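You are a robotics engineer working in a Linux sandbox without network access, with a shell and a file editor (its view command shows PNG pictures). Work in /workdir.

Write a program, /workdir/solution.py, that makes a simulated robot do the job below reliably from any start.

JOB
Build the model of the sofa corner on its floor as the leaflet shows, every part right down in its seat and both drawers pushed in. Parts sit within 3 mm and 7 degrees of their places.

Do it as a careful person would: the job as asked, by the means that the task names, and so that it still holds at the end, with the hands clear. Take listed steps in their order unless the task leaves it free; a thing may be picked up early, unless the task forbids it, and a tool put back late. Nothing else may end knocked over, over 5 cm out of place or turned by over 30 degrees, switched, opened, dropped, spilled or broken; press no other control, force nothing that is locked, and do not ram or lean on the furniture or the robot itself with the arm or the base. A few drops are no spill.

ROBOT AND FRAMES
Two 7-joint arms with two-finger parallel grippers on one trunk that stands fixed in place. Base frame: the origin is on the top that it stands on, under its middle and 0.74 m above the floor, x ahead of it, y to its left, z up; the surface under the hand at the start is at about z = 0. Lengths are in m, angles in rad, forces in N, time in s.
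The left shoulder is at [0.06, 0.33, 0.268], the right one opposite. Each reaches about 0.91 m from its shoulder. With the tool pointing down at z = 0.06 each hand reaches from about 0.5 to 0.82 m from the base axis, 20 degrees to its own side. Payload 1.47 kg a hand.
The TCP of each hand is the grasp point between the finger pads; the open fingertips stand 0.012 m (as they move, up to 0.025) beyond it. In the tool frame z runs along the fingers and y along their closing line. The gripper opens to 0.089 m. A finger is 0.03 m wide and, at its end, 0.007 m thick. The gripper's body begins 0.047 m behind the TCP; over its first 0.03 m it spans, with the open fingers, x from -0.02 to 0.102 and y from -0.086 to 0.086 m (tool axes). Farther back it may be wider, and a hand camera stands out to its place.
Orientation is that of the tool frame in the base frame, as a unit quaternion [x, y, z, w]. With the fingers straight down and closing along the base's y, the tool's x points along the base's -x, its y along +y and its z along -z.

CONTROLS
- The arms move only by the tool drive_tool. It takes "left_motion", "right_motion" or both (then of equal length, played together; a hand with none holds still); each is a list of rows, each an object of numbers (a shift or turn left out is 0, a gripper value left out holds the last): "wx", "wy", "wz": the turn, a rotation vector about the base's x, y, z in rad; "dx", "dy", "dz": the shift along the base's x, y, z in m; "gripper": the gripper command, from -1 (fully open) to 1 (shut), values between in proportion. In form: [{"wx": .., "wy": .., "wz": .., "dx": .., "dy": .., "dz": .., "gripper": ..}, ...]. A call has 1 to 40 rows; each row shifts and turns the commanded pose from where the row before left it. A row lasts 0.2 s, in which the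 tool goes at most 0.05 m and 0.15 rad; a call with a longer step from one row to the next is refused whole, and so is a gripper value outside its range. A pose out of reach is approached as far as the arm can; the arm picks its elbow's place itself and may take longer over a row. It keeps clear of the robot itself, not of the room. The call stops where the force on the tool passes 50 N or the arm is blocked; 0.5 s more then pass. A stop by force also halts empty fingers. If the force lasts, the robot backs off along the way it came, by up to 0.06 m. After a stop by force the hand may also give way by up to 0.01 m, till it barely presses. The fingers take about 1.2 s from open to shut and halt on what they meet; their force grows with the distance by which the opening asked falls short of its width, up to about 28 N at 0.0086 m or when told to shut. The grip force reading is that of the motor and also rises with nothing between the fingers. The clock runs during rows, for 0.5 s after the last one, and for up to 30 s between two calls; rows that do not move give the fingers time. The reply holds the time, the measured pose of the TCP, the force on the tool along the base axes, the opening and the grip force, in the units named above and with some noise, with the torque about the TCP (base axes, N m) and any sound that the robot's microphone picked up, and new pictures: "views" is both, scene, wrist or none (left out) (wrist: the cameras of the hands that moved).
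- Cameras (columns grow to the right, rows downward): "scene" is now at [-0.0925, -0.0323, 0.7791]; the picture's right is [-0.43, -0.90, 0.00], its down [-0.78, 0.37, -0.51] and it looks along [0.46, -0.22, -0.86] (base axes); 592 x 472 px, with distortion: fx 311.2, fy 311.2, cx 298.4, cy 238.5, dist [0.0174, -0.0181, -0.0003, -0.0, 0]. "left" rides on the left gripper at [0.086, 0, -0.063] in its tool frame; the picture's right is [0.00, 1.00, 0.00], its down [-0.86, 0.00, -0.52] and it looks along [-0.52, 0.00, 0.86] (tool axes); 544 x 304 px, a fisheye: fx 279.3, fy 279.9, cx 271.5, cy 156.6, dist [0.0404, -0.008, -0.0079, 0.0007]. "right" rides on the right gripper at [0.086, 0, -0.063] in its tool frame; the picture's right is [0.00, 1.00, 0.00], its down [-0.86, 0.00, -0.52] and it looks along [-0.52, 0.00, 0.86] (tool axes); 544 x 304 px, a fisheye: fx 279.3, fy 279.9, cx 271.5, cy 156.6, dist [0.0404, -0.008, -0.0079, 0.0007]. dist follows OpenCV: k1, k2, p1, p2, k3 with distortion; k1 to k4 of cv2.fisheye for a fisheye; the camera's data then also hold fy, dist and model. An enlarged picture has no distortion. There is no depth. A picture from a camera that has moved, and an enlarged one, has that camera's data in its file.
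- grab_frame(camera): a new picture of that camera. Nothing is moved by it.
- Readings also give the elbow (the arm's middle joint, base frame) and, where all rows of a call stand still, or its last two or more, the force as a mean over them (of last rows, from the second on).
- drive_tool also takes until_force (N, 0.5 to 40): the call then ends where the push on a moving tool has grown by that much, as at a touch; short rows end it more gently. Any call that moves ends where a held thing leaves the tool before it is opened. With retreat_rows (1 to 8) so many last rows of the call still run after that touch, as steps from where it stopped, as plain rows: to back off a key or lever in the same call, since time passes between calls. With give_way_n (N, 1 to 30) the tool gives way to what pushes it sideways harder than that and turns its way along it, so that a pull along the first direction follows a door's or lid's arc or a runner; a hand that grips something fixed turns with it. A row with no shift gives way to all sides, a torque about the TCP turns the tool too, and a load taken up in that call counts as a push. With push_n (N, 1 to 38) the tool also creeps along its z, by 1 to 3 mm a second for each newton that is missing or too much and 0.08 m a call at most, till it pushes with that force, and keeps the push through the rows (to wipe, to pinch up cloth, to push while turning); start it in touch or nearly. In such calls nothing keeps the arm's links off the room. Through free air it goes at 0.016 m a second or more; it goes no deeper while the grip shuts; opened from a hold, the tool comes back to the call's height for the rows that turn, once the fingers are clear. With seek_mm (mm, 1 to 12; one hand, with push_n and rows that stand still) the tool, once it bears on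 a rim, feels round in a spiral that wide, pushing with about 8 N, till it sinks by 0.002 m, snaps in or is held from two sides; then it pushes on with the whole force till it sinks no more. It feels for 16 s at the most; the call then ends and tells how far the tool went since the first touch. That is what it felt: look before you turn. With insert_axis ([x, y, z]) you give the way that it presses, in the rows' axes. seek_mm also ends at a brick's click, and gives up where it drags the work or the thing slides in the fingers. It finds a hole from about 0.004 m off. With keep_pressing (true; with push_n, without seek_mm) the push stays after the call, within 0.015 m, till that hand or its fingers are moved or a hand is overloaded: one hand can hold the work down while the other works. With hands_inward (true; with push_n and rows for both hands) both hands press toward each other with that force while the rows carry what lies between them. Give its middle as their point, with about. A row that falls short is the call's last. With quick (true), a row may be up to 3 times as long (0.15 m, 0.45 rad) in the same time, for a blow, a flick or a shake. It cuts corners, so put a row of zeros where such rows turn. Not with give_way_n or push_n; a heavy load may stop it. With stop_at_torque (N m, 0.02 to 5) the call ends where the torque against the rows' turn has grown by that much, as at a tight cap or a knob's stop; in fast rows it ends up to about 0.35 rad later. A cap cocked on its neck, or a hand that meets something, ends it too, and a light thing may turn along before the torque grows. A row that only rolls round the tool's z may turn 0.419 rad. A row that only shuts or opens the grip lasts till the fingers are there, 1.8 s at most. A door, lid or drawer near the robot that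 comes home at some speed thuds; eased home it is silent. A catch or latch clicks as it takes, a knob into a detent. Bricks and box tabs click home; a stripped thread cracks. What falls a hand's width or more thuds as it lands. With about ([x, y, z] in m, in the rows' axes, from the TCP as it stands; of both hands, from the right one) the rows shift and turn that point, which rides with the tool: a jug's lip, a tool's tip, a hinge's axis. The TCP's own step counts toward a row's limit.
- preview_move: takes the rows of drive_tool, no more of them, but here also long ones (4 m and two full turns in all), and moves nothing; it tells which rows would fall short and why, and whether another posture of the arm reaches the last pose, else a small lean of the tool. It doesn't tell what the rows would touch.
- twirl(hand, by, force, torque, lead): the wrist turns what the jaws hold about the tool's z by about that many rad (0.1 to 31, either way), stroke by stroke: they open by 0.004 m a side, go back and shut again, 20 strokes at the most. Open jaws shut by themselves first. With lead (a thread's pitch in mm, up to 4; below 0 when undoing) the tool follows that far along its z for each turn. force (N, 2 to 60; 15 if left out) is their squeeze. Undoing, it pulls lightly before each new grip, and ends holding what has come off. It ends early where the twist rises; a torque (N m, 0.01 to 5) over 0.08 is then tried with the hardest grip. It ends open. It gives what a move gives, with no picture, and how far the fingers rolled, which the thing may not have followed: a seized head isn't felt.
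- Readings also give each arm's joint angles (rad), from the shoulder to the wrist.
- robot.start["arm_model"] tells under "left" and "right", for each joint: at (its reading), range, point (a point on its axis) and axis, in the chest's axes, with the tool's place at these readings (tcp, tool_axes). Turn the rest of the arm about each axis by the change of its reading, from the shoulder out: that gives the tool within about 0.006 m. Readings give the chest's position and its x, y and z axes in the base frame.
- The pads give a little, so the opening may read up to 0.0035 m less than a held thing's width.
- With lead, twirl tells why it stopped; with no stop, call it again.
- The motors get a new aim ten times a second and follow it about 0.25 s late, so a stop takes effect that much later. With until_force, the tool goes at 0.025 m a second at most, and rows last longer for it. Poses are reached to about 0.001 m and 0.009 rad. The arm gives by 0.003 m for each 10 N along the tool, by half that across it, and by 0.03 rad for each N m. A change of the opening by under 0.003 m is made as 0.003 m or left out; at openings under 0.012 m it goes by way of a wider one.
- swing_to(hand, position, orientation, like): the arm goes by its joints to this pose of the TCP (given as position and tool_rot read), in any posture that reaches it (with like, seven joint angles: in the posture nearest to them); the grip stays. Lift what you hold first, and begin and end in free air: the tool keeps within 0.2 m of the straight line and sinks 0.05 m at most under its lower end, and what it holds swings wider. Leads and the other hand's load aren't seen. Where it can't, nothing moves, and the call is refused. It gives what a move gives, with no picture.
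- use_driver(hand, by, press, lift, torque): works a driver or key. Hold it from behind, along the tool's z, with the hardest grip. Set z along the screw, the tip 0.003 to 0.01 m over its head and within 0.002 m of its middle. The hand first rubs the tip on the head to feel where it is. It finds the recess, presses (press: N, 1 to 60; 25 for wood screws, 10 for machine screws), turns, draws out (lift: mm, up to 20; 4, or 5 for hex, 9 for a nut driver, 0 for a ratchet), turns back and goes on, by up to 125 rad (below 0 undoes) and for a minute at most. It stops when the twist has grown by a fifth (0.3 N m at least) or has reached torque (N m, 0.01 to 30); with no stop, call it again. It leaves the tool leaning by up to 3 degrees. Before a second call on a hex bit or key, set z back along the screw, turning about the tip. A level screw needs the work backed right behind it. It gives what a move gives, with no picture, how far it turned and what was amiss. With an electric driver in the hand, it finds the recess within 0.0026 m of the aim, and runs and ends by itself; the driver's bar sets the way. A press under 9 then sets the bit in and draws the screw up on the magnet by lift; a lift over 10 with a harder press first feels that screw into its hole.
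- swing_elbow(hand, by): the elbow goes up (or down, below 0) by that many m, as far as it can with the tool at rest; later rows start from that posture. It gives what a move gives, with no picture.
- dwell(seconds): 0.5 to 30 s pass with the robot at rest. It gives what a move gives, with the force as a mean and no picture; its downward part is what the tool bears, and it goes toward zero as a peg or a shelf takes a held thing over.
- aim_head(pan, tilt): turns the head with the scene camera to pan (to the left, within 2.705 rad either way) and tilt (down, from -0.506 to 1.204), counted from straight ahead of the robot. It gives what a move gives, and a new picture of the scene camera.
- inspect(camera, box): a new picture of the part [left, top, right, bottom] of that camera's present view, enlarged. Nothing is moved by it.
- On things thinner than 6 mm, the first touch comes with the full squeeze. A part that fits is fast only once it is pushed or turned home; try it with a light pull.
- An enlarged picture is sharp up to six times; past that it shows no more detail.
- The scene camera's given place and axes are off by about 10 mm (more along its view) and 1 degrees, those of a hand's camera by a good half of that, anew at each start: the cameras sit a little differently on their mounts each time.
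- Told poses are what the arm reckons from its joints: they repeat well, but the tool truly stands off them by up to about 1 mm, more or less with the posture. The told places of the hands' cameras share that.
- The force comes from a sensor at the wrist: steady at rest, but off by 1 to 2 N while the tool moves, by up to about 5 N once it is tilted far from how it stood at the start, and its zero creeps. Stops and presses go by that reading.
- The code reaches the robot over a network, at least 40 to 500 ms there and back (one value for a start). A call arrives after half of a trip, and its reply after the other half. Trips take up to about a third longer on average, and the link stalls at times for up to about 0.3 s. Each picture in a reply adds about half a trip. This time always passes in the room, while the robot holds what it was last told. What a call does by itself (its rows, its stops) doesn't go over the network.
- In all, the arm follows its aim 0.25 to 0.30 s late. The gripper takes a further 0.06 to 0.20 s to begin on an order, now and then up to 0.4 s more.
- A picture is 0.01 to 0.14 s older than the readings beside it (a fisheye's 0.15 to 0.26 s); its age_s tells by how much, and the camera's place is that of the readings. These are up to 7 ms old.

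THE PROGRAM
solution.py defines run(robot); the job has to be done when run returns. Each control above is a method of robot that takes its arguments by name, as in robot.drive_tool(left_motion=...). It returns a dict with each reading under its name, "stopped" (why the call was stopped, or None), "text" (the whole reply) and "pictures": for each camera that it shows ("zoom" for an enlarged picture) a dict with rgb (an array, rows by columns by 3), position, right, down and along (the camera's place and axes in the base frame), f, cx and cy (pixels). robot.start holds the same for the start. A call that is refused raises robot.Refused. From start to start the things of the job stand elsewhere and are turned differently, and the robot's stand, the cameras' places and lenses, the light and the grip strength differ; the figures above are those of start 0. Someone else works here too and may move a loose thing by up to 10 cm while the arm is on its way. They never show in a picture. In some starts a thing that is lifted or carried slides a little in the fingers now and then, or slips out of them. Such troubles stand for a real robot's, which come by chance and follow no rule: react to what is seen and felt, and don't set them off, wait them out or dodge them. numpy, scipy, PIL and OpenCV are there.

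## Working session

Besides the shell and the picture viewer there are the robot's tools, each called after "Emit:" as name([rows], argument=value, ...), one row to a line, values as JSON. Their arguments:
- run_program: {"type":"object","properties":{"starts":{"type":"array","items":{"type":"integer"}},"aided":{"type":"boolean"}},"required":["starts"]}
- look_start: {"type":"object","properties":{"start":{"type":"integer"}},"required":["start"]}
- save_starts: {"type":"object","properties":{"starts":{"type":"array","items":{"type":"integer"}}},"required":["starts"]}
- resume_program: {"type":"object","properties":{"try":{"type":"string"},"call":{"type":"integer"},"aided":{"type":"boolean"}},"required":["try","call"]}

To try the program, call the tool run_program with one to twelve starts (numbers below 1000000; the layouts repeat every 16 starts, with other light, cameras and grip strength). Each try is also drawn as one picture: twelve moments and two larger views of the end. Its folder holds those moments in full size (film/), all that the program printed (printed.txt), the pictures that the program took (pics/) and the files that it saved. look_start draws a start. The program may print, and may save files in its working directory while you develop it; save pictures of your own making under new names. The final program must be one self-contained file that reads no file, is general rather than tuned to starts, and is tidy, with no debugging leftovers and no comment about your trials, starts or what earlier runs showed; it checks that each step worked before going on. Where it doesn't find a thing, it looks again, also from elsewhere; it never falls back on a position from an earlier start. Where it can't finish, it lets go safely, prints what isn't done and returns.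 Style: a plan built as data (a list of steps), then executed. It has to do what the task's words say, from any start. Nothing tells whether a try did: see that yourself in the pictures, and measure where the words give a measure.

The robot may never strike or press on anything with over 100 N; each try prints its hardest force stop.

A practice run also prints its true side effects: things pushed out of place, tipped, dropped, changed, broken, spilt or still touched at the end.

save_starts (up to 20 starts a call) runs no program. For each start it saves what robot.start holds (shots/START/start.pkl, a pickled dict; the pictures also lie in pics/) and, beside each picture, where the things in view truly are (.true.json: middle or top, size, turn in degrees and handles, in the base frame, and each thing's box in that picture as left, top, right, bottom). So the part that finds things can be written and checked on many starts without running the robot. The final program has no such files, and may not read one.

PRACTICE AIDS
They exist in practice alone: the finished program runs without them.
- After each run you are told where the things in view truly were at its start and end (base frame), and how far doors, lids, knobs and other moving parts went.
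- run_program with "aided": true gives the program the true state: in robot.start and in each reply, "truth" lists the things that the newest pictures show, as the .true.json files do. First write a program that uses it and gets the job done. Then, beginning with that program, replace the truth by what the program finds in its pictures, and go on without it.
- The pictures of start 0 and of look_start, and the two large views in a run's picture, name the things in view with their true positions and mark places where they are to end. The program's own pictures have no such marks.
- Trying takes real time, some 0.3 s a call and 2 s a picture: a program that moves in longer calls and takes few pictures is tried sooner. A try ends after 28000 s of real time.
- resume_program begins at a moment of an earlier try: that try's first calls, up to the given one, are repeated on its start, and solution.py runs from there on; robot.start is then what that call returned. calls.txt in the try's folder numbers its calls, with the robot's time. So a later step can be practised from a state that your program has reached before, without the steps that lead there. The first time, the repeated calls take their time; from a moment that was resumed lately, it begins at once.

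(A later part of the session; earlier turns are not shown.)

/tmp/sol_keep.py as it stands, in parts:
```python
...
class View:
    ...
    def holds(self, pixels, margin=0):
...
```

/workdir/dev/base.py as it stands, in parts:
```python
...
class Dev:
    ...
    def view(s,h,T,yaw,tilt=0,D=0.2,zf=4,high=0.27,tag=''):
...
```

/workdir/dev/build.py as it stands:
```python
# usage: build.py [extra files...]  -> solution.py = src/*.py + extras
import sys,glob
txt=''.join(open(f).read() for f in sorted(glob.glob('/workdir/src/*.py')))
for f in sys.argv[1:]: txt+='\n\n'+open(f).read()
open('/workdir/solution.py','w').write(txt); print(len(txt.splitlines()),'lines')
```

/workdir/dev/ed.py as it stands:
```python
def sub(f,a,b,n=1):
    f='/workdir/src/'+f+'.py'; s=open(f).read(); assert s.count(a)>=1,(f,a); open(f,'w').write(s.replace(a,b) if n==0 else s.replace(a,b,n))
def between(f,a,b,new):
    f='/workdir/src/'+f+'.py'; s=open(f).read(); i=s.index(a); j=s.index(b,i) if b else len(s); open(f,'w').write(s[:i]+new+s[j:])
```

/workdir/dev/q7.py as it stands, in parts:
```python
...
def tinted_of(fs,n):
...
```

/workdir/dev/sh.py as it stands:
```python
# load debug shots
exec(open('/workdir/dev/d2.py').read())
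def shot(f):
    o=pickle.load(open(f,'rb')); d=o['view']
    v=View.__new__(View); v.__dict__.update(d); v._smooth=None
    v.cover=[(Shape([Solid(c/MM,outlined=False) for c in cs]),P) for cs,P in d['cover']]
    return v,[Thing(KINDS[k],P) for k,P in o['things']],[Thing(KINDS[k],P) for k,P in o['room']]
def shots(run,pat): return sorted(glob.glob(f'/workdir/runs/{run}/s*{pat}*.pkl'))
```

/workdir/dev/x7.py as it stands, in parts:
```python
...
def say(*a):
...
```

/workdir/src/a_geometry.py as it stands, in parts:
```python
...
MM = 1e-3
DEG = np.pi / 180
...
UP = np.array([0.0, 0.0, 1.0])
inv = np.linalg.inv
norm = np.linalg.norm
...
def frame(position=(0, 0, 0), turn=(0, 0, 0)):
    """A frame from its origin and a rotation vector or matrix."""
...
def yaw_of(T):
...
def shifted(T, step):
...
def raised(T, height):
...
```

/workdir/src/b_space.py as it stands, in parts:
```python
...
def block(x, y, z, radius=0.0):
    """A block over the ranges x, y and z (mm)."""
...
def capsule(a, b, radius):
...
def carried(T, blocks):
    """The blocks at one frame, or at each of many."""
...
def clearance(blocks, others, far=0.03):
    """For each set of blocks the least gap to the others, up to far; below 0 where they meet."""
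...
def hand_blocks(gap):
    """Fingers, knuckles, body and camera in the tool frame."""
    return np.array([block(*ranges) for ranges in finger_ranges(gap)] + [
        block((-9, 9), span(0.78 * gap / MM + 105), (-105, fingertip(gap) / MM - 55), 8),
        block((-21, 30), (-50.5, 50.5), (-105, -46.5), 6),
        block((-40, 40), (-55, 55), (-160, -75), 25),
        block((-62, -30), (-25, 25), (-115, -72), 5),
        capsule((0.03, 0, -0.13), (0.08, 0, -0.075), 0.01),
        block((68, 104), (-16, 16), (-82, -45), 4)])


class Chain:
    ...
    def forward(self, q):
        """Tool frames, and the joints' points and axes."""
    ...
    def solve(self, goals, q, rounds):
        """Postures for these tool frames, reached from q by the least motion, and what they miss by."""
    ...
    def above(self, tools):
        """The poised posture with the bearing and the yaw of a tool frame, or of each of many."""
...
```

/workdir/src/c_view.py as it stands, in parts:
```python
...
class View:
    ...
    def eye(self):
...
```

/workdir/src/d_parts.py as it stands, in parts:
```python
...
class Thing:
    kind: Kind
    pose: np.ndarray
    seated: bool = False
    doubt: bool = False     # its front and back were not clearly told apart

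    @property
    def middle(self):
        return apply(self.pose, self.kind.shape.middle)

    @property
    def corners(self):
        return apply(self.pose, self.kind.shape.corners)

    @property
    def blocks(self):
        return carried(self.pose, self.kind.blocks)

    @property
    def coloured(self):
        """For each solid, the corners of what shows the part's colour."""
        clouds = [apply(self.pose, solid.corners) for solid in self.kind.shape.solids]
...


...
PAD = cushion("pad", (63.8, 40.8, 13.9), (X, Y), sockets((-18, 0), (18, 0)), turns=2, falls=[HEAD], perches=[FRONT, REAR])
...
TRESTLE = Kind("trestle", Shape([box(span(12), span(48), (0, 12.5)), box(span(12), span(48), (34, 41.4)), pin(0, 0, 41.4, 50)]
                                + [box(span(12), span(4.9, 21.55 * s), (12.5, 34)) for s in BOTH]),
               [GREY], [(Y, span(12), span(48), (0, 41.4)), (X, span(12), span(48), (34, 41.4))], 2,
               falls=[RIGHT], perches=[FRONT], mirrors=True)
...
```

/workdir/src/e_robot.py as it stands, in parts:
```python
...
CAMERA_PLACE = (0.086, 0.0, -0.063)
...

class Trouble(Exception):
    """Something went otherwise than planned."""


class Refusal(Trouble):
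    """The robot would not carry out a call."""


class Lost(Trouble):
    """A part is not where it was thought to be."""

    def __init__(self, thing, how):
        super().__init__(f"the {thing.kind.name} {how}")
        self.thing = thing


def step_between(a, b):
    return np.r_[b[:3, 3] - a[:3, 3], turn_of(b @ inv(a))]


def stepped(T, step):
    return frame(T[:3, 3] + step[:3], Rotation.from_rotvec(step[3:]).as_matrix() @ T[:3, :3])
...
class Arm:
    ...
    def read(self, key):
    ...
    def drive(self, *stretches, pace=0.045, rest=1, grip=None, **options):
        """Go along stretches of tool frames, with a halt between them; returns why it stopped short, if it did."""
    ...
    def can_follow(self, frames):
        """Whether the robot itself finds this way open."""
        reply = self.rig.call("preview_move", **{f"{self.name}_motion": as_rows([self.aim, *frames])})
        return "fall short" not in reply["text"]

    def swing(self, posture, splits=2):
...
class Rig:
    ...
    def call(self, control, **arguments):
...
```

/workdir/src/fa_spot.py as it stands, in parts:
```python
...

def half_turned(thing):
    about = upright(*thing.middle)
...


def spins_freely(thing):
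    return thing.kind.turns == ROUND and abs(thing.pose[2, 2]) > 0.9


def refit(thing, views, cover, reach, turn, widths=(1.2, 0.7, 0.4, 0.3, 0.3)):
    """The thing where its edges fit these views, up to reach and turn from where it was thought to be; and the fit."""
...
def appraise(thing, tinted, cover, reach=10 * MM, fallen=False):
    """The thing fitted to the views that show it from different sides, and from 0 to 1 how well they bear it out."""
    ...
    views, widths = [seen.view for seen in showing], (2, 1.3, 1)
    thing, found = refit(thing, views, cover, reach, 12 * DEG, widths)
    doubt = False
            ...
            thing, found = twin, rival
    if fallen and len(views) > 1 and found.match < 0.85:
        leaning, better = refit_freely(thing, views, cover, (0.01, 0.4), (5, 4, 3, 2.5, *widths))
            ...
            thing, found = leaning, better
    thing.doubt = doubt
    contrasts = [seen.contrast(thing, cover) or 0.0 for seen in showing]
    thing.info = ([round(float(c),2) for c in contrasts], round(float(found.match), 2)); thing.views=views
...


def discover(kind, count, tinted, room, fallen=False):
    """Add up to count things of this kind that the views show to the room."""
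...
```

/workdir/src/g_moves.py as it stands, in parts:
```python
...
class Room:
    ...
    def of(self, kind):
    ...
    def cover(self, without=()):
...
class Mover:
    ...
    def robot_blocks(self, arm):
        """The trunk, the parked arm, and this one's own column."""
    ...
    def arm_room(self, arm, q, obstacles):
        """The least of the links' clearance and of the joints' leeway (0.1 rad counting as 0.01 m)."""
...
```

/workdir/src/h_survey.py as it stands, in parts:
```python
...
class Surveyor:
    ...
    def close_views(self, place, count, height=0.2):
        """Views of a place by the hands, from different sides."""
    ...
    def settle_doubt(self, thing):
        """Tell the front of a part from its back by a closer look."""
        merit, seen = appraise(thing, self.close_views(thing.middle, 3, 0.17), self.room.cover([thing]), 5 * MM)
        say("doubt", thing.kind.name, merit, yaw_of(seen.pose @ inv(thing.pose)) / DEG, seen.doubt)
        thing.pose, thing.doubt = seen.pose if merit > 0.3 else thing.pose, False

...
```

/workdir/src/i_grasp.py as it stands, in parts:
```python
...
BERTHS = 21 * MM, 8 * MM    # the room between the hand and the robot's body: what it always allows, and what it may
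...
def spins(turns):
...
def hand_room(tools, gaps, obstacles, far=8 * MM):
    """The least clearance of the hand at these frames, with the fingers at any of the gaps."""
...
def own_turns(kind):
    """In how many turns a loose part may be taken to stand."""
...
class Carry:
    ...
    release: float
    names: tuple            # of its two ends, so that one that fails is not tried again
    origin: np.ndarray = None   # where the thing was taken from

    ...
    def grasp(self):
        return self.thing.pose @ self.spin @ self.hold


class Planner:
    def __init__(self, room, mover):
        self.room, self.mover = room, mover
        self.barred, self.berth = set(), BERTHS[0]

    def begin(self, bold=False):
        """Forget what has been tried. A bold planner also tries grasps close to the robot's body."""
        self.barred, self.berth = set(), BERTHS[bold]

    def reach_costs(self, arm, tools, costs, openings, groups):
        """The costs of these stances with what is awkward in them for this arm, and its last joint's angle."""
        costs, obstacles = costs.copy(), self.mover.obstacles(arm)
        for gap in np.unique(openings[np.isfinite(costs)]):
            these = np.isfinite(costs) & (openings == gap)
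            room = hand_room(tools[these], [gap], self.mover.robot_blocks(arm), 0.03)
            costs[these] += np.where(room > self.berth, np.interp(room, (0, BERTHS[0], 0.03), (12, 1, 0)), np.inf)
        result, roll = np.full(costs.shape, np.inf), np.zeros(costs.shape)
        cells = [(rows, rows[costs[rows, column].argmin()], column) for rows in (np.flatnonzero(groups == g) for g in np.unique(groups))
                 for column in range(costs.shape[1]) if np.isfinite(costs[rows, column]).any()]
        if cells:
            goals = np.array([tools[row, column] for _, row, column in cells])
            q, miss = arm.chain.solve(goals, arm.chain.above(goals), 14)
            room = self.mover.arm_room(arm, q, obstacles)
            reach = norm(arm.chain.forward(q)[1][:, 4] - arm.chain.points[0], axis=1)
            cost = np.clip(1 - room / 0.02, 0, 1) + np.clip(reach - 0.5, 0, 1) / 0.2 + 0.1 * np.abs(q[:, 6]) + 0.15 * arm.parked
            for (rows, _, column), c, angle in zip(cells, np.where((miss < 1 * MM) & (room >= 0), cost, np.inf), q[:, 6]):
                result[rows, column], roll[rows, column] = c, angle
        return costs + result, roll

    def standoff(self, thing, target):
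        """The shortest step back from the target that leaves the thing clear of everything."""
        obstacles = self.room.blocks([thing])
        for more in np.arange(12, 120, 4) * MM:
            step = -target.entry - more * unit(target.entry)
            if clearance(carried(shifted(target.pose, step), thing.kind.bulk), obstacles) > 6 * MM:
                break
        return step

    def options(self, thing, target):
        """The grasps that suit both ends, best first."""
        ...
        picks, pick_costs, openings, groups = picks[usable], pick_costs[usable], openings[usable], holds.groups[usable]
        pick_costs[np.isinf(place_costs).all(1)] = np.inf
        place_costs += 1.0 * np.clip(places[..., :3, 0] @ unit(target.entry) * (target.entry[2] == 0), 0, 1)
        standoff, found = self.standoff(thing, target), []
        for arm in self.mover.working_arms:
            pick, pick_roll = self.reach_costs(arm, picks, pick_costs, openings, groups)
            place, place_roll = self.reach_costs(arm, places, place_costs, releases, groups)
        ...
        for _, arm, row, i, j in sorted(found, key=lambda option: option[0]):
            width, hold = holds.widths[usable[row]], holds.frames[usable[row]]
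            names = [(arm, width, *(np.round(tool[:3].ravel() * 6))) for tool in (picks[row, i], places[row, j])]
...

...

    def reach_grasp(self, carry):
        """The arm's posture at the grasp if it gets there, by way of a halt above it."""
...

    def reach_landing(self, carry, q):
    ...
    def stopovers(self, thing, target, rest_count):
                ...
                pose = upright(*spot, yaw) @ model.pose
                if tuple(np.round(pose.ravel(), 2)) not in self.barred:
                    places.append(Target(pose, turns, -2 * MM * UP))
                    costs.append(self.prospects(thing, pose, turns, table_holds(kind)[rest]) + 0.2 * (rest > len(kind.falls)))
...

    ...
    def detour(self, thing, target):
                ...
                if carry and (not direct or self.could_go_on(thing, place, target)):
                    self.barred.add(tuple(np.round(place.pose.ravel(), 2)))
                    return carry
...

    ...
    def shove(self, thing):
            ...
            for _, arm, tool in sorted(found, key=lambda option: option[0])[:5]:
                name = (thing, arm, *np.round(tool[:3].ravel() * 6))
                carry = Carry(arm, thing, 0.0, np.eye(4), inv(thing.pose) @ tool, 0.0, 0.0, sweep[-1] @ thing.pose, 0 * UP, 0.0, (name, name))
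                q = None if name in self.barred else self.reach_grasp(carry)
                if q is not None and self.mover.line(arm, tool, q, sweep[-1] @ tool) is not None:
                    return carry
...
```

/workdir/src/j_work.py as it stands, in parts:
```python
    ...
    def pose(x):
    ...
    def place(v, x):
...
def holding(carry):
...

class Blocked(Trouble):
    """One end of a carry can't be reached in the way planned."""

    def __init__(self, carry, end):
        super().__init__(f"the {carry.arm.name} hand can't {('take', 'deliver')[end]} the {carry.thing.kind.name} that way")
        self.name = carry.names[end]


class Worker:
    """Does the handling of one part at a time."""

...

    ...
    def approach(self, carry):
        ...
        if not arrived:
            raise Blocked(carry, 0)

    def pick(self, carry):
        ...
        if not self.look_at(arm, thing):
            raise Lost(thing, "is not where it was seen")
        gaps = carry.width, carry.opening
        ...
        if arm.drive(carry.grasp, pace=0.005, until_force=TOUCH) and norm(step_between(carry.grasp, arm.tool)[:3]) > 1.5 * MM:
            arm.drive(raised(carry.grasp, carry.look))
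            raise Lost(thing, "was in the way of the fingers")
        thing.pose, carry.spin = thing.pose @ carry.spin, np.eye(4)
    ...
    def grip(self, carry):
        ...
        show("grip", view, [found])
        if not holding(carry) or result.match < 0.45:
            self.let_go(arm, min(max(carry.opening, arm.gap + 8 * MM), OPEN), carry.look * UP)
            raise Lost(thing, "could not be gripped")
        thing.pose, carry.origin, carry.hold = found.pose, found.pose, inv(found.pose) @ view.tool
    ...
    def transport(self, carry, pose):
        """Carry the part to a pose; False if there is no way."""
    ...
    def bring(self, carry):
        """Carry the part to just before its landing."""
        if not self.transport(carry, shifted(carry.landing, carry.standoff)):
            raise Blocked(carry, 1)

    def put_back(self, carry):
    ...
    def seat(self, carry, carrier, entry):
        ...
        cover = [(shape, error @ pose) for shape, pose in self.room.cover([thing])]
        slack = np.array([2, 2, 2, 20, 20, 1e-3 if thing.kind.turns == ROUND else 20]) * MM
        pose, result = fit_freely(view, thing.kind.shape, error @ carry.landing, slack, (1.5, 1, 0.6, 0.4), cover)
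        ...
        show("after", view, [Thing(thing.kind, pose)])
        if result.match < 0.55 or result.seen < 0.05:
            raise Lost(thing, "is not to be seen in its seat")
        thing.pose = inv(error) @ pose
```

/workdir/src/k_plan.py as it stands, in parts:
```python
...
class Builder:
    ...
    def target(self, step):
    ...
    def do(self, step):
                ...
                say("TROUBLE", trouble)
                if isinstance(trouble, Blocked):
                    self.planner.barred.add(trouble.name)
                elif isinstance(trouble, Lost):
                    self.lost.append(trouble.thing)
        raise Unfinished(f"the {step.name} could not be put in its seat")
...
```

View /workdir/pics/m.png

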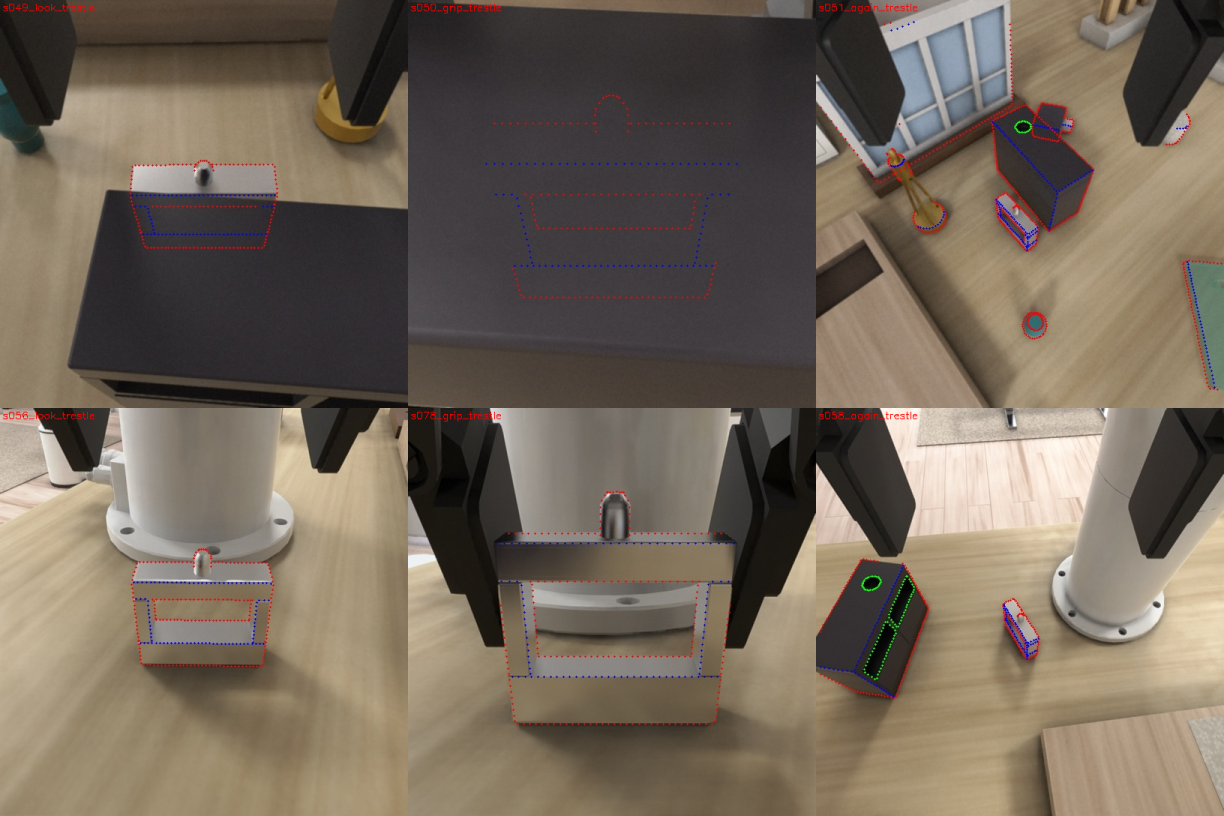

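```bash
cd /workdir && cat > dev/t1.py <<'E'
exec(open('/workdir/dev/sh.py').read())
f=shots('029_start11','grip_trestle')[-1]; v,th,room=shot(f)
T=v.tool; print(T.round(3))
for t in room:
    if t.kind is TRESTLE: continue
    for gap in (0.066,):
        c=clearance(carried(T,hand_blocks(gap))[:,None],t.blocks,0.05)
        if c.min()<0.03: print(t.kind.name,(t.middle*1e3).round(1),yaw_of(t.pose)/DEG,(c*1e3).round(1))
col=capsule((0.06,-0.33,0),(0.06,-0.33,0.268),0.063)
print((clearance(carried(T,hand_blocks(0.066))[:,None],[col],0.08)*1e3).round(1))
E
python dev/t1.py; grep -n "drive_tool" runs/029_start11/calls.txt | awk '$2>648 && $2<660' ; ls runs/029_start11 | grep -v "^s[0-9]"
```

```text
[[ 0.32 -0.93 -0.19  0.1 ]
 [-0.8  -0.37  0.46 -0.43]
 [-0.5   0.   -0.87  0.04]
 [ 0.    0.    0.    1.  ]]
sideboard [  98.7 -566.9   38.7] 164.73911895511708 [50.  50.  50.  50.  50.  43.6 43.4 37.6 38.  50.  17.6  1.4]
[30.4 44.1 47.3 28.4 42.  45.5 59.8 54.  58.8 30.9 80.  80. ]
459:459 651.1 s drive_tool
464:464 652.3 s drive_tool
465:465 654.6 s drive_tool
466:466 655.6 s drive_tool
468:468 659.9 s drive_tool
calls.txt
film
film.png
log.txt
pics
printed.txt
solution.py
```

```bash
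cd /workdir && python - <<'E'
exec(open('/workdir/dev/ed.py').read())
sub('b_space','block((68, 104), (-16, 16), (-82, -45), 4)','block((66, 106), (-21, 21), (-84, -43), 4)')
between('e_robot','class Trouble','def step_between','''class Trouble(Exception):
    """Something went otherwise than planned. blame lists the stances, as (arm, tool frame), at which it did."""

    def __init__(self, what, blame=()):
        super().__init__(what)
        self.blame = list(blame)


class Refusal(Trouble):
    """The robot would not carry out a call."""


class Lost(Trouble):
    """A part is not where it was thought to be."""

    def __init__(self, thing, how, blame=()):
        super().__init__(f"the {thing.kind.name} {how}", blame)
        self.thing = thing


''')
sub('e_robot','''        return "fall short" not in reply["text"]
''','''        if "fall short" in reply["text"]: say("preview", reply["text"][:400].replace("\\n", "|"))
        return "fall short" not in reply["text"]
''')
# planner
sub('i_grasp','''    names: tuple            # of its two ends, so that one that fails is not tried again
''','')
sub('i_grasp','''        return self.thing.pose @ self.spin @ self.hold

''','''        return self.thing.pose @ self.spin @ self.hold

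    @property
    def stances(self):
        """The arm and its tool frame at the two ends."""
        return [(self.arm, self.grasp), (self.arm, self.landing @ self.hold)]

''')
between('i_grasp','class Planner','    def standoff','''class Planner:
    def __init__(self, room, mover):
        self.room, self.mover = room, mover
        self.failures, self.used_places, self.berth = [], set(), BERTHS[0]

    def begin(self, bold=False):
        """Forget what has been tried. A bold planner also tries grasps close to the robot's body."""
        self.failures, self.used_places, self.berth = [], set(), BERTHS[bold]

    def misgivings(self, arm, tools):
        """The cost of standing near where this arm has failed; twice in much the same way, or often, rules it out."""
        total = np.zeros(len(tools))
        for failed in (tool for who, tool in self.failures if who is arm):
            angle = np.arccos(np.clip((np.einsum("nij,ij->n", tools[:, :3, :3], failed[:3, :3]) - 1) / 2, -1, 1))
            total += np.exp(-(norm(tools[:, :3, 3] - failed[:3, 3], axis=1) / 0.08) ** 4) * (0.22 + 0.5 * np.exp(-(angle / 0.5) ** 2))
        return np.where(total < 1, 4 * total, np.inf)

    def reach_costs(self, arm, tools, costs, openings, groups):
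        """The costs of these stances with what is awkward in them for this arm, and its last joint's angle."""
        costs, obstacles = costs.copy(), self.mover.obstacles(arm)
        for gap in np.unique(openings[np.isfinite(costs)]):
            these = np.isfinite(costs) & (openings == gap)
            room = hand_room(tools[these], [gap], self.mover.robot_blocks(arm), 0.03)
            costs[these] += np.where(room > self.berth, np.interp(room, (0, BERTHS[0], 0.03), (12, 1, 0)), np.inf)
            costs[these] += self.misgivings(arm, tools[these])
        result, roll = np.full(costs.shape, np.inf), np.zeros(costs.shape)
        cells = [(rows, rows[costs[rows, column].argmin()], column) for rows in (np.flatnonzero(groups == g) for g in np.unique(groups))
                 for column in range(costs.shape[1]) if np.isfinite(costs[rows, column]).any()]
        if cells:
            goals = np.array([tools[row, column] for _, row, column in cells])
            q, miss = arm.chain.solve(goals, arm.chain.above(goals), 14)
            room = self.mover.arm_room(arm, q, obstacles)
            reach = norm(arm.chain.forward(q)[1][:, 4] - arm.chain.points[0], axis=1)
            cost = np.clip(1 - room / 0.02, 0, 1) + np.clip(reach - 0.5, 0, 1) / 0.2 + 0.1 * np.abs(q[:, 6]) + 0.15 * arm.parked
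            for (rows, _, column), c, angle in zip(cells, np.where((miss < 1 * MM) & (room >= 0), cost, np.inf), q[:, 6]):
                result[rows, column], roll[rows, column] = c, angle
        return costs + result, roll

''')
sub('i_grasp','''        pick_costs[np.isinf(place_costs).all(1)] = np.inf
''','''        pick_costs[np.isinf(place_costs).all(1)] = np.inf
        open_ones = np.isfinite(pick_costs)
        sight_lines = capsule(apply_each(picks[open_ones], CAMERA_PLACE), thing.middle, 0.0)
        pick_costs[open_ones] += 1.5 * (clearance(sight_lines[:, None], obstacles, 4 * MM) < 3 * MM)
''')
sub('i_grasp','apply_each(picks[open_ones], CAMERA_PLACE)','picks[open_ones, :3] @ (*CAMERA_PLACE, 1)')
between('i_grasp','''            width, hold = holds.widths[usable[row]]''','    def reach_grasp','''            yield Carry(arm, thing, holds.widths[usable[row]], spins(own_turns(kind))[i], holds.frames[usable[row]],
                        openings[row, i], 0.0, target.pose @ spins(target.turns)[j], standoff, releases[row, j])

    def carry(self, thing, target, tries=14):
        """A way to take the thing to the target in one grasp, or None."""
        barred = set()
        for carry in self.options(thing, target):
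            ends = [(end, arm, carry.width, *np.round(tool[:3, :3].ravel() * 6)) for end, (arm, tool) in enumerate(carry.stances)]
            if barred.isdisjoint(ends):
                q = self.reach_grasp(carry)
                if q is not None and self.reach_landing(carry, q):
                    return carry
                barred.add(ends[q is not None])
                if len(barred) >= tries:
                    break
        return None

''')
sub('i_grasp','not in self.barred:\n                    places','not in self.used_places:\n                    places')
sub('i_grasp','self.barred.add(tuple(np.round(place.pose','self.used_places.add(tuple(np.round(place.pose')
sub('i_grasp','''                name = (thing, arm, *np.round(tool[:3].ravel() * 6))
                carry = Carry(arm, thing, 0.0, np.eye(4), inv(thing.pose) @ tool, 0.0, 0.0, sweep[-1] @ thing.pose, 0 * UP, 0.0, (name, name))
                q = None if name in self.barred else self.reach_grasp(carry)
''','''                carry = Carry(arm, thing, 0.0, np.eye(4), inv(thing.pose) @ tool, 0.0, 0.0, sweep[-1] @ thing.pose, 0 * UP, 0.0)
                q = self.reach_grasp(carry)
''')
# worker
between('j_work','class Blocked','class Worker','''class Blocked(Trouble):
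    """A carry can't be done in the way planned."""

    def __init__(self, carry, what, blame):
        super().__init__(f"the {carry.arm.name} hand can't {what} the {carry.thing.kind.name} that way", blame)


''')
sub('j_work','raise Blocked(carry, 0)','raise Blocked(carry, "reach", carry.stances[:1])',0)
sub('j_work','''        if not self.transport(carry, shifted(carry.landing, carry.standoff)):
            raise Blocked(carry, 1)
''','''        stances = carry.stances
        if not self.transport(carry, shifted(carry.landing, carry.standoff)):
            raise Blocked(carry, "carry", stances)
''')
sub('j_work','''            raise Blocked(carry, 1)
''','''            thing.doubt = True
            raise Blocked(carry, "seat", carry.stances[1:])
''')
sub('j_work','raise Lost(thing, "is not where it was seen")','raise Lost(thing, "is not where it was seen", carry.stances[:1])')
sub('j_work','''            arm.drive(raised(carry.grasp, carry.look))
            raise Lost(thing, "was in the way of the fingers")''','''            say("stopped", step_between(carry.grasp, arm.tool) * 1e3, arm.force, arm.read("ft_torque"))
            arm.drive(raised(carry.grasp, carry.look))
            raise Lost(thing, "could not be reached without a touch", carry.stances[:1])''')
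sub('j_work','''        if not holding(carry) or result.match < 0.45:
''','''        if result.seen < 0.15:
            found.pose = view.tool @ inv(carry.hold)
        if not holding(carry) or (result.seen >= 0.15 and result.match < 0.45):
''')
sub('j_work','raise Lost(thing, "could not be gripped")','raise Lost(thing, "could not be gripped", carry.stances[:1])')
sub('j_work','''        slack = np.array([2, 2, 2, 20, 20, 1e-3''','''        slack = np.array([2, 2, 1, 20, 20, 1e-3''')
sub('j_work','''        if result.match < 0.55 or result.seen < 0.05:
''','''        if result.match < 0.55 or result.seen < 0.05 or norm(result.x[:3]) > 2 * MM:
''')
sub('k_plan','''                if isinstance(trouble, Blocked):
                    self.planner.barred.add(trouble.name)
                elif isinstance(trouble, Lost):
''','''                self.planner.failures += trouble.blame
                if isinstance(trouble, Lost):
''')
# look-alikes
between('fa_spot','def half_turned','def spins_freely','''def look_alikes(thing, fallen):
    """The thing turned half round about its own axes, where that makes a difference and it could rest so."""
    about, turns = frame(thing.kind.shape.middle), thing.kind.turns
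    axes = ([X, Y] if turns == 1 else [X]) * fallen + [Z] * (turns == 1)
    twins = [Thing(thing.kind, thing.pose @ about @ frame(turn=np.pi * np.eye(3)[axis]) @ inv(about)) for axis in axes]
    return [twin for twin in twins if any(twin.pose[2, :3] @ down > 0.9 for down in thing.kind.undersides)]


''')
E
grep -n "half_turned\|\.names\|barred" src/*.py dev/*.py | cut -c1-140
```

```text
src/fa_spot.py:180:        twin, rival = refit(half_turned(thing), views, cover, 3 * MM, 2 * DEG, widths)
src/i_grasp.py:227:        barred = set()
src/i_grasp.py:230:            if barred.isdisjoint(ends):
src/i_grasp.py:234:                barred.add(ends[q is not None])
src/i_grasp.py:235:                if len(barred) >= tries:
dev/q5.py:12:            a=refit(t2,t2.views,cov,3*MM,2*DEG,(2,1.3,1))[1]; b=refit(half_turned(t2),t2.views,cov,3*MM,2*DEG,(2,1.3,1))[1]
```

```bash
cd /workdir && python - <<'E'
exec(open('/workdir/dev/ed.py').read())
between('fa_spot','def look_alikes','def spins_freely','''def look_alikes(thing, fallen):
    """The thing turned half round about those of its own axes for which only its holes tell the difference."""
    about, kind = frame(thing.kind.shape.middle), thing.kind
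    axes = [Z] * (kind.turns == 1) + [Y, X][:1 + (kind.turns == 1)] * bool(fallen and kind.shape.holes and kind.grips)
    return [Thing(kind, thing.pose @ about @ frame(turn=np.pi * np.eye(3)[axis]) @ inv(about)) for axis in axes]


''')
between('fa_spot','''    thing, found = refit(thing, views, cover, reach, 12''','''    if fallen and len(views) > 1''','''    fits = [refit(thing, views, cover, reach, 12 * DEG, widths)]
    fits += [refit(twin, views, cover, 3 * MM, 2 * DEG, widths) for twin in look_alikes(fits[0][0], fallen)]
    (thing, found), *rivals = sorted(fits, key=lambda pair: -pair[1].evidence)
    doubt = any(found.evidence - rival.evidence < 0.12 for _, rival in rivals)
    if rivals and fallen: say("rivals", thing.kind.name, [(t.pose[2, :3].round(1).tolist(), round(f.evidence, 3)) for t, f in fits])
''')
sub('fa_spot','    thing.doubt = doubt\n','    thing.doubt, thing.fallen = doubt, fallen\n')
sub('d_parts','''    doubt: bool = False     # its front and back were not clearly told apart
''','''    doubt: bool = False     # its sides were not clearly told apart
    fallen: bool = False    # it may have come to lie on any of them
''')
sub('h_survey','''        """Tell the front of a part from its back by a closer look."""
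        merit, seen = appraise(thing, self.close_views(thing.middle, 3, 0.17), self.room.cover([thing]), 5 * MM)
''','''        """Tell the sides of a part apart by a closer look."""
        merit, seen = appraise(thing, self.close_views(thing.middle, 3, 0.17), self.room.cover([thing]), 5 * MM, thing.fallen)
''')
E
cat dev/q7.py; cat dev/d2.py; python dev/build.py dev/x7.py
```

```text
exec(open('/workdir/dev/sh.py').read())
def say(*a): print(*a)
def tinted_of(fs,n):
    out=[]
    for f in fs:
        v,th,room=shot(f); out.append(v)
    fl=[t for t in room if t.kind is FLOOR][0]
    tint=table_tint(out,fl.pose)
    rig=Rig(FakeRobot(n)); R=Room(rig); R.things=room
    return [Tinted(v,tint) for v in out],R
if __name__=='__main__':
    T,R=tinted_of(shots('021_start2','again')[:3],2)
    t0=time.time(); 
    for t in discover(LEG,1,T,R,True): print(t.middle*1e3,t.pose[2,:3],yaw_of(t.pose)/DEG,t.info)
    print(time.time()-t0,[(round(m,2),(t.middle*1e3).round()) for m,t in LOG[-1][1]])
# offline access to survey2.pkl
exec(open('/workdir/dev/chk.py').read().split("if __name__")[0])
LOG=[]
class FakeRobot:
    class Refused(Exception): pass
    def __init__(s,n): s.start=pickle.load(open(f'/workdir/shots/{n%16}/start.pkl','rb'))
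def load2(n,views=True):
    o=pickle.load(open(latest(n),'rb'))
    rig=Rig(FakeRobot(n)); room=Room(rig); room.things=[Thing(KINDS[k],P) for k,P in o['room']]
    T=[]
    if views:
        for d in o['views']:
            v=View.__new__(View); v.__dict__.update(d); v._smooth=None
            v.cover=[(Shape([Solid(c/MM,outlined=False) for c in cs]),P) for cs,P in d['cover']]
            k=0 if 'tool' not in d else 1+int(norm(v.eye[:2]-rig.arms[1].chain.foot[:2])<norm(v.eye[:2]-rig.arms[0].chain.foot[:2]))
            T.append(Tinted(v,o['tint'][k]))
    return rig,room,T
2376 lines
```

```bash
cd /workdir && cat > dev/t2.py <<'E'
exec(open('/workdir/dev/q7.py').read().split("if __name__=='__main__':\n    T,R")[0])
fs=shots('029_start12','again')
for a in range(3,len(fs),3):
    T,R=tinted_of(fs[a:a+3],12)
    pads=R.of(PAD); loose=[p for p in pads if p.middle[2]<0.03]
    for p in loose: R.things.remove(p)
    t0=time.time()
    for t in discover(PAD,1,T,R,True): print('  ->',t.middle*1e3,t.pose[2,:3],t.doubt,t.info,time.time()-t0)
E
python dev/t2.py
```

```text
rivals pad [([0.0, 0.0, 1.0], np.float64(0.579)), ([-0.0, 0.0, -1.0], np.float64(0.68))]
rivals pad [([-0.0, 0.0, -1.0], np.float64(0.677)), ([0.0, 0.0, 1.0], np.float64(0.579))]
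rivals pad [([0.0, 0.0, 1.0], np.float64(-0.279)), ([-0.0, 0.0, -1.0], np.float64(-0.377))]
rivals pad [([-0.0, 0.0, -1.0], np.float64(-0.411)), ([0.0, 0.0, 1.0], np.float64(-0.285))]
rivals pad [([0.0, 0.0, 1.0], np.float64(-0.127)), ([-0.0, 0.0, -1.0], np.float64(-0.275))]
rivals pad [([-0.0, 0.0, -1.0], np.float64(-0.273)), ([0.0, 0.0, 1.0], np.float64(-0.18))]
rivals pad [([0.0, 1.0, 0.0], np.float64(-0.044)), ([-0.0, 1.0, -0.0], np.float64(-0.109))]
rivals pad [([0.0, -1.0, 0.0], np.float64(-0.11)), ([-0.0, -1.0, -0.0], np.float64(-0.049))]
rivals pad [([0.0, 1.0, 0.0], np.float64(-0.154)), ([-0.0, 1.0, -0.0], np.float64(-0.16))]
rivals pad [([0.0, -1.0, 0.0], np.float64(-0.167)), ([-0.0, -1.0, -0.0], np.float64(-0.14))]
rivals pad [([0.0, 0.0, 1.0], np.float64(-0.207)), ([-0.0, 0.0, -1.0], np.float64(-0.281))]
rivals pad [([-0.0, 0.0, -1.0], np.float64(-0.281)), ([0.0, 0.0, 1.0], np.float64(-0.132))]
rivals pad [([0.0, 1.0, 0.0], np.float64(-0.179)), ([-0.0, 1.0, -0.0], np.float64(-0.124))]
rivals pad [([0.0, -1.0, 0.0], np.float64(-0.126)), ([-0.0, -1.0, -0.0], np.float64(-0.176))]
rivals pad [([0.0, 1.0, 0.0], np.float64(-0.109)), ([-0.0, 1.0, -0.0], np.float64(-0.085))]
rivals pad [([0.0, -1.0, 0.0], np.float64(-0.082)), ([-0.0, -1.0, -0.0], np.float64(-0.105))]
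rivals pad [([0.0, 1.0, 0.0], np.float64(-0.262)), ([-0.0, 1.0, -0.0], np.float64(-0.293))]
rivals pad [([0.0, -1.0, 0.0], np.float64(-0.289)), ([-0.0, -1.0, -0.0], np.float64(-0.273))]
rivals pad [([0.0, 1.0, 0.0], np.float64(-0.11)), ([-0.0, 1.0, -0.0], np.float64(-0.103))]
rivals pad [([0.0, -1.0, 0.0], np.float64(-0.066)), ([-0.0, -1.0, -0.0], np.float64(-0.145))]
  -> [339.63 419.69   6.95] [-0.  0. -1.] True ([0.85, 0.84, 0.86], 0.98) 7.4540979862213135
rivals pad [([0.0, 0.0, 1.0], np.float64(0.563)), ([-0.0, 0.0, -1.0], np.float64(0.642))]
rivals pad [([-0.0, 0.0, -1.0], np.float64(0.642)), ([0.0, 0.0, 1.0], np.float64(0.553))]
rivals pad [([0.0, 0.0, 1.0], np.float64(-0.187)), ([-0.0, 0.0, -1.0], np.float64(-0.268))]
rivals pad [([-0.0, 0.0, -1.0], np.float64(-0.267)), ([0.0, 0.0, 1.0], np.float64(-0.169))]
rivals pad [([0.0, 0.0, 1.0], np.float64(-0.14)), ([-0.0, 0.0, -1.0], np.float64(-0.223))]
rivals pad [([-0.0, 0.0, -1.0], np.float64(-0.254)), ([0.0, 0.0, 1.0], np.float64(-0.147))]
rivals pad [([0.0, 1.0, 0.0], np.float64(0.02)), ([-0.0, 1.0, -0.0], np.float64(0.043))]
rivals pad [([0.0, -1.0, 0.0], np.float64(0.043)), ([-0.0, -1.0, -0.0], np.float64(0.019))]
rivals pad [([0.0, 0.0, 1.0], np.float64(-0.11)), ([-0.0, 0.0, -1.0], np.float64(-0.197))]
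rivals pad [([-0.0, 0.0, -1.0], np.float64(-0.331)), ([0.0, 0.0, 1.0], np.float64(-0.265))]
rivals pad [([0.0, 1.0, 0.0], np.float64(-0.132)), ([-0.0, 1.0, -0.0], np.float64(-0.135))]
rivals pad [([0.0, -1.0, 0.0], np.float64(-0.133)), ([-0.0, -1.0, -0.0], np.float64(-0.129))]
rivals pad [([0.0, 1.0, 0.0], np.float64(-0.272)), ([-0.0, 1.0, -0.0], np.float64(-0.293))]
rivals pad [([0.0, -1.0, 0.0], np.float64(-0.302)), ([-0.0, -1.0, -0.0], np.float64(-0.27))]
rivals pad [([0.0, 1.0, 0.0], np.float64(-0.131)), ([-0.0, 1.0, -0.0], np.float64(-0.133))]
rivals pad [([0.0, -1.0, 0.0], np.float64(-0.108)), ([-0.0, -1.0, -0.0], np.float64(-0.11))]
rivals pad [([0.0, 1.0, 0.0], np.float64(-0.161)), ([-0.0, 1.0, -0.0], np.float64(-0.204))]
rivals pad [([0.0, -1.0, 0.0], np.float64(-0.212)), ([-0.0, -1.0, -0.0], np.float64(-0.166))]
rivals pad [([0.0, 1.0, 0.0], np.float64(-0.277)), ([-0.0, 1.0, -0.0], np.float64(-0.293))]
rivals pad [([0.0, -1.0, 0.0], np.float64(-0.274)), ([-0.0, -1.0, -0.0], np.float64(-0.294))]
  -> [301.78 360.73   6.95] [-0.  0. -1.] True ([0.86, 0.88, 0.88], 0.96) 6.809402227401733
rivals pad [([0.0, 0.0, 1.0], np.float64(0.586)), ([-0.0, 0.0, -1.0], np.float64(0.674))]
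rivals pad [([-0.0, 0.0, -1.0], np.float64(0.674)), ([0.0, 0.0, 1.0], np.float64(0.586))]
rivals pad [([0.0, 0.0, 1.0], np.float64(-0.069)), ([-0.0, 0.0, -1.0], np.float64(-0.165))]
rivals pad [([-0.0, 0.0, -1.0], np.float64(-0.168)), ([0.0, 0.0, 1.0], np.float64(-0.066))]
rivals pad [([0.0, 0.0, 1.0], np.float64(-0.082)), ([-0.0, 0.0, -1.0], np.float64(-0.171))]
rivals pad [([-0.0, 0.0, -1.0], np.float64(-0.17)), ([0.0, 0.0, 1.0], np.float64(-0.089))]
rivals pad [([0.0, 0.0, 1.0], np.float64(-0.07)), ([-0.0, 0.0, -1.0], np.float64(-0.175))]
rivals pad [([-0.0, 0.0, -1.0], np.float64(-0.176)), ([0.0, 0.0, 1.0], np.float64(-0.07))]
rivals pad [([0.0, 1.0, 0.0], np.float64(-0.027)), ([-0.0, 1.0, -0.0], np.float64(-0.015))]
rivals pad [([0.0, -1.0, 0.0], np.float64(-0.048)), ([-0.0, -1.0, -0.0], np.float64(-0.026))]
rivals pad [([0.0, 1.0, 0.0], np.float64(-0.009)), ([-0.0, 1.0, -0.0], np.float64(0.012))]
rivals pad [([0.0, -1.0, 0.0], np.float64(0.018)), ([-0.0, -1.0, -0.0], np.float64(-0.01))]
rivals pad [([0.0, 1.0, 0.0], np.float64(-0.186)), ([-0.0, 1.0, -0.0], np.float64(-0.18))]
rivals pad [([0.0, -1.0, 0.0], np.float64(-0.179)), ([-0.0, -1.0, -0.0], np.float64(-0.183))]
rivals pad [([0.0, 1.0, 0.0], np.float64(-0.137)), ([-0.0, 1.0, -0.0], np.float64(-0.132))]
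rivals pad [([0.0, -1.0, 0.0], np.float64(-0.156)), ([-0.0, -1.0, -0.0], np.float64(-0.142))]
rivals pad [([0.0, 1.0, 0.0], np.float64(-0.217)), ([-0.0, 1.0, -0.0], np.float64(-0.202))]
rivals pad [([0.0, -1.0, 0.0], np.float64(-0.221)), ([-0.0, -1.0, -0.0], np.float64(-0.209))]
rivals pad [([0.0, 1.0, 0.0], np.float64(-0.257)), ([-0.0, 1.0, -0.0], np.float64(-0.254))]
rivals pad [([0.0, -1.0, 0.0], np.float64(-0.235)), ([-0.0, -1.0, -0.0], np.float64(-0.228))]
  -> [299.25 364.98   6.95] [-0.  0. -1.] True ([0.88, 0.86, 0.85], 0.97) 6.22749662399292
```

```bash
cd /workdir && sed -i 's/    if rivals and fallen: say(/    if rivals and fallen and found.evidence > 0.15: say(/' src/fa_spot.py && for f in runs/02[0-9]_*/log.txt; do awk -v f=$(basename $(dirname $f)) '/^carry|^detour/{c=$0} /^slip/{s=$0; sub(/\(.*one/,"",s); p=1} p&&/^found/{split(c,a,"w"); print f, a[1], "|", s, "|", $0; p=0}' $f; done | sed 's/stopped in //; s/(\[.*//' | cut -c1-200
```

```text
027_start1 carry R from [376.   1.   7.]  | slip 30.40 row 7  [382.35 -49.18 120.19] | found pad [377.91   3.06   6.95] [0. 0. 1.] 76.29 
027_start1 carry R from [378.   3.   7.]  | slip 17.20 row 5  [377.22   4.22 119.53] | found pad [386.65   3.05   6.95] [0. 0. 1.] 75.64 
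027_start6 carry L from [233. 240.  16.]  | slip 0.00 row 19  [315.46  98.62 164.69] | found armrest [332.75 165.94  21.09] [-0.1   0.99 -0.07] 58.37 
027_start6 carry L from [321. 209.  16.]  | slip 0.00 row 17  [354.41 -76.67 165.38] | found armrest [368.46 -24.11  16.1 ] [0. 0. 1.] 114.92 
027_start8 carry R from [336. -33.  20.]  | slip 0.00 row 6  [338.44 -41.94 112.5 ] | found leg [334.99 -35.18  19.5 ] [0. 0. 1.] -0.00 
027_start8 carry R from [ 476. -151.    7.]  | slip 0.00 row 7  [ 465.14 -161.9   119.77] | found pad [191.2   93.09  36.95] [0. 0. 1.] 139.09 
027_start8 carry R from [ 292. -566.   56.]  | slip 0.00 row 5  [ 291.02 -566.24  161.14] | found lamp stand [ 314.83 -490.72   10.85] [-0.    0.99 -0.11] 161.96 
029_start11 carry L from [394. 106.   7.]  | slip 10.50 row 5  [393.85 105.3  120.41] | found pad [389.43 167.91  20.4 ] [ 0. -1.  0.] 36.48 
029_start12 carry L from [435. 411.   7.]  | slip 16.30 row 6  [435.18 410.33 119.74] | found pad [339.61 419.68   6.95] [0. 0. 1.] 85.28 
029_start12 carry R from [302. 364.   7.]  | slip 0.00 row 4  [301.34 362.8  103.78] | found pad [299.26 364.97   6.95] [0. 0. 1.] 86.02 
```

```bash
cd /workdir; rm -f pics/m.png; python dev/mont.py pics/m.png 3 0.8 runs/029_start15/s*_{look,grip,seat,after}_window.jpg runs/029_start7/s*_{look,grip}_window.jpg
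```

```text
(no output)
```

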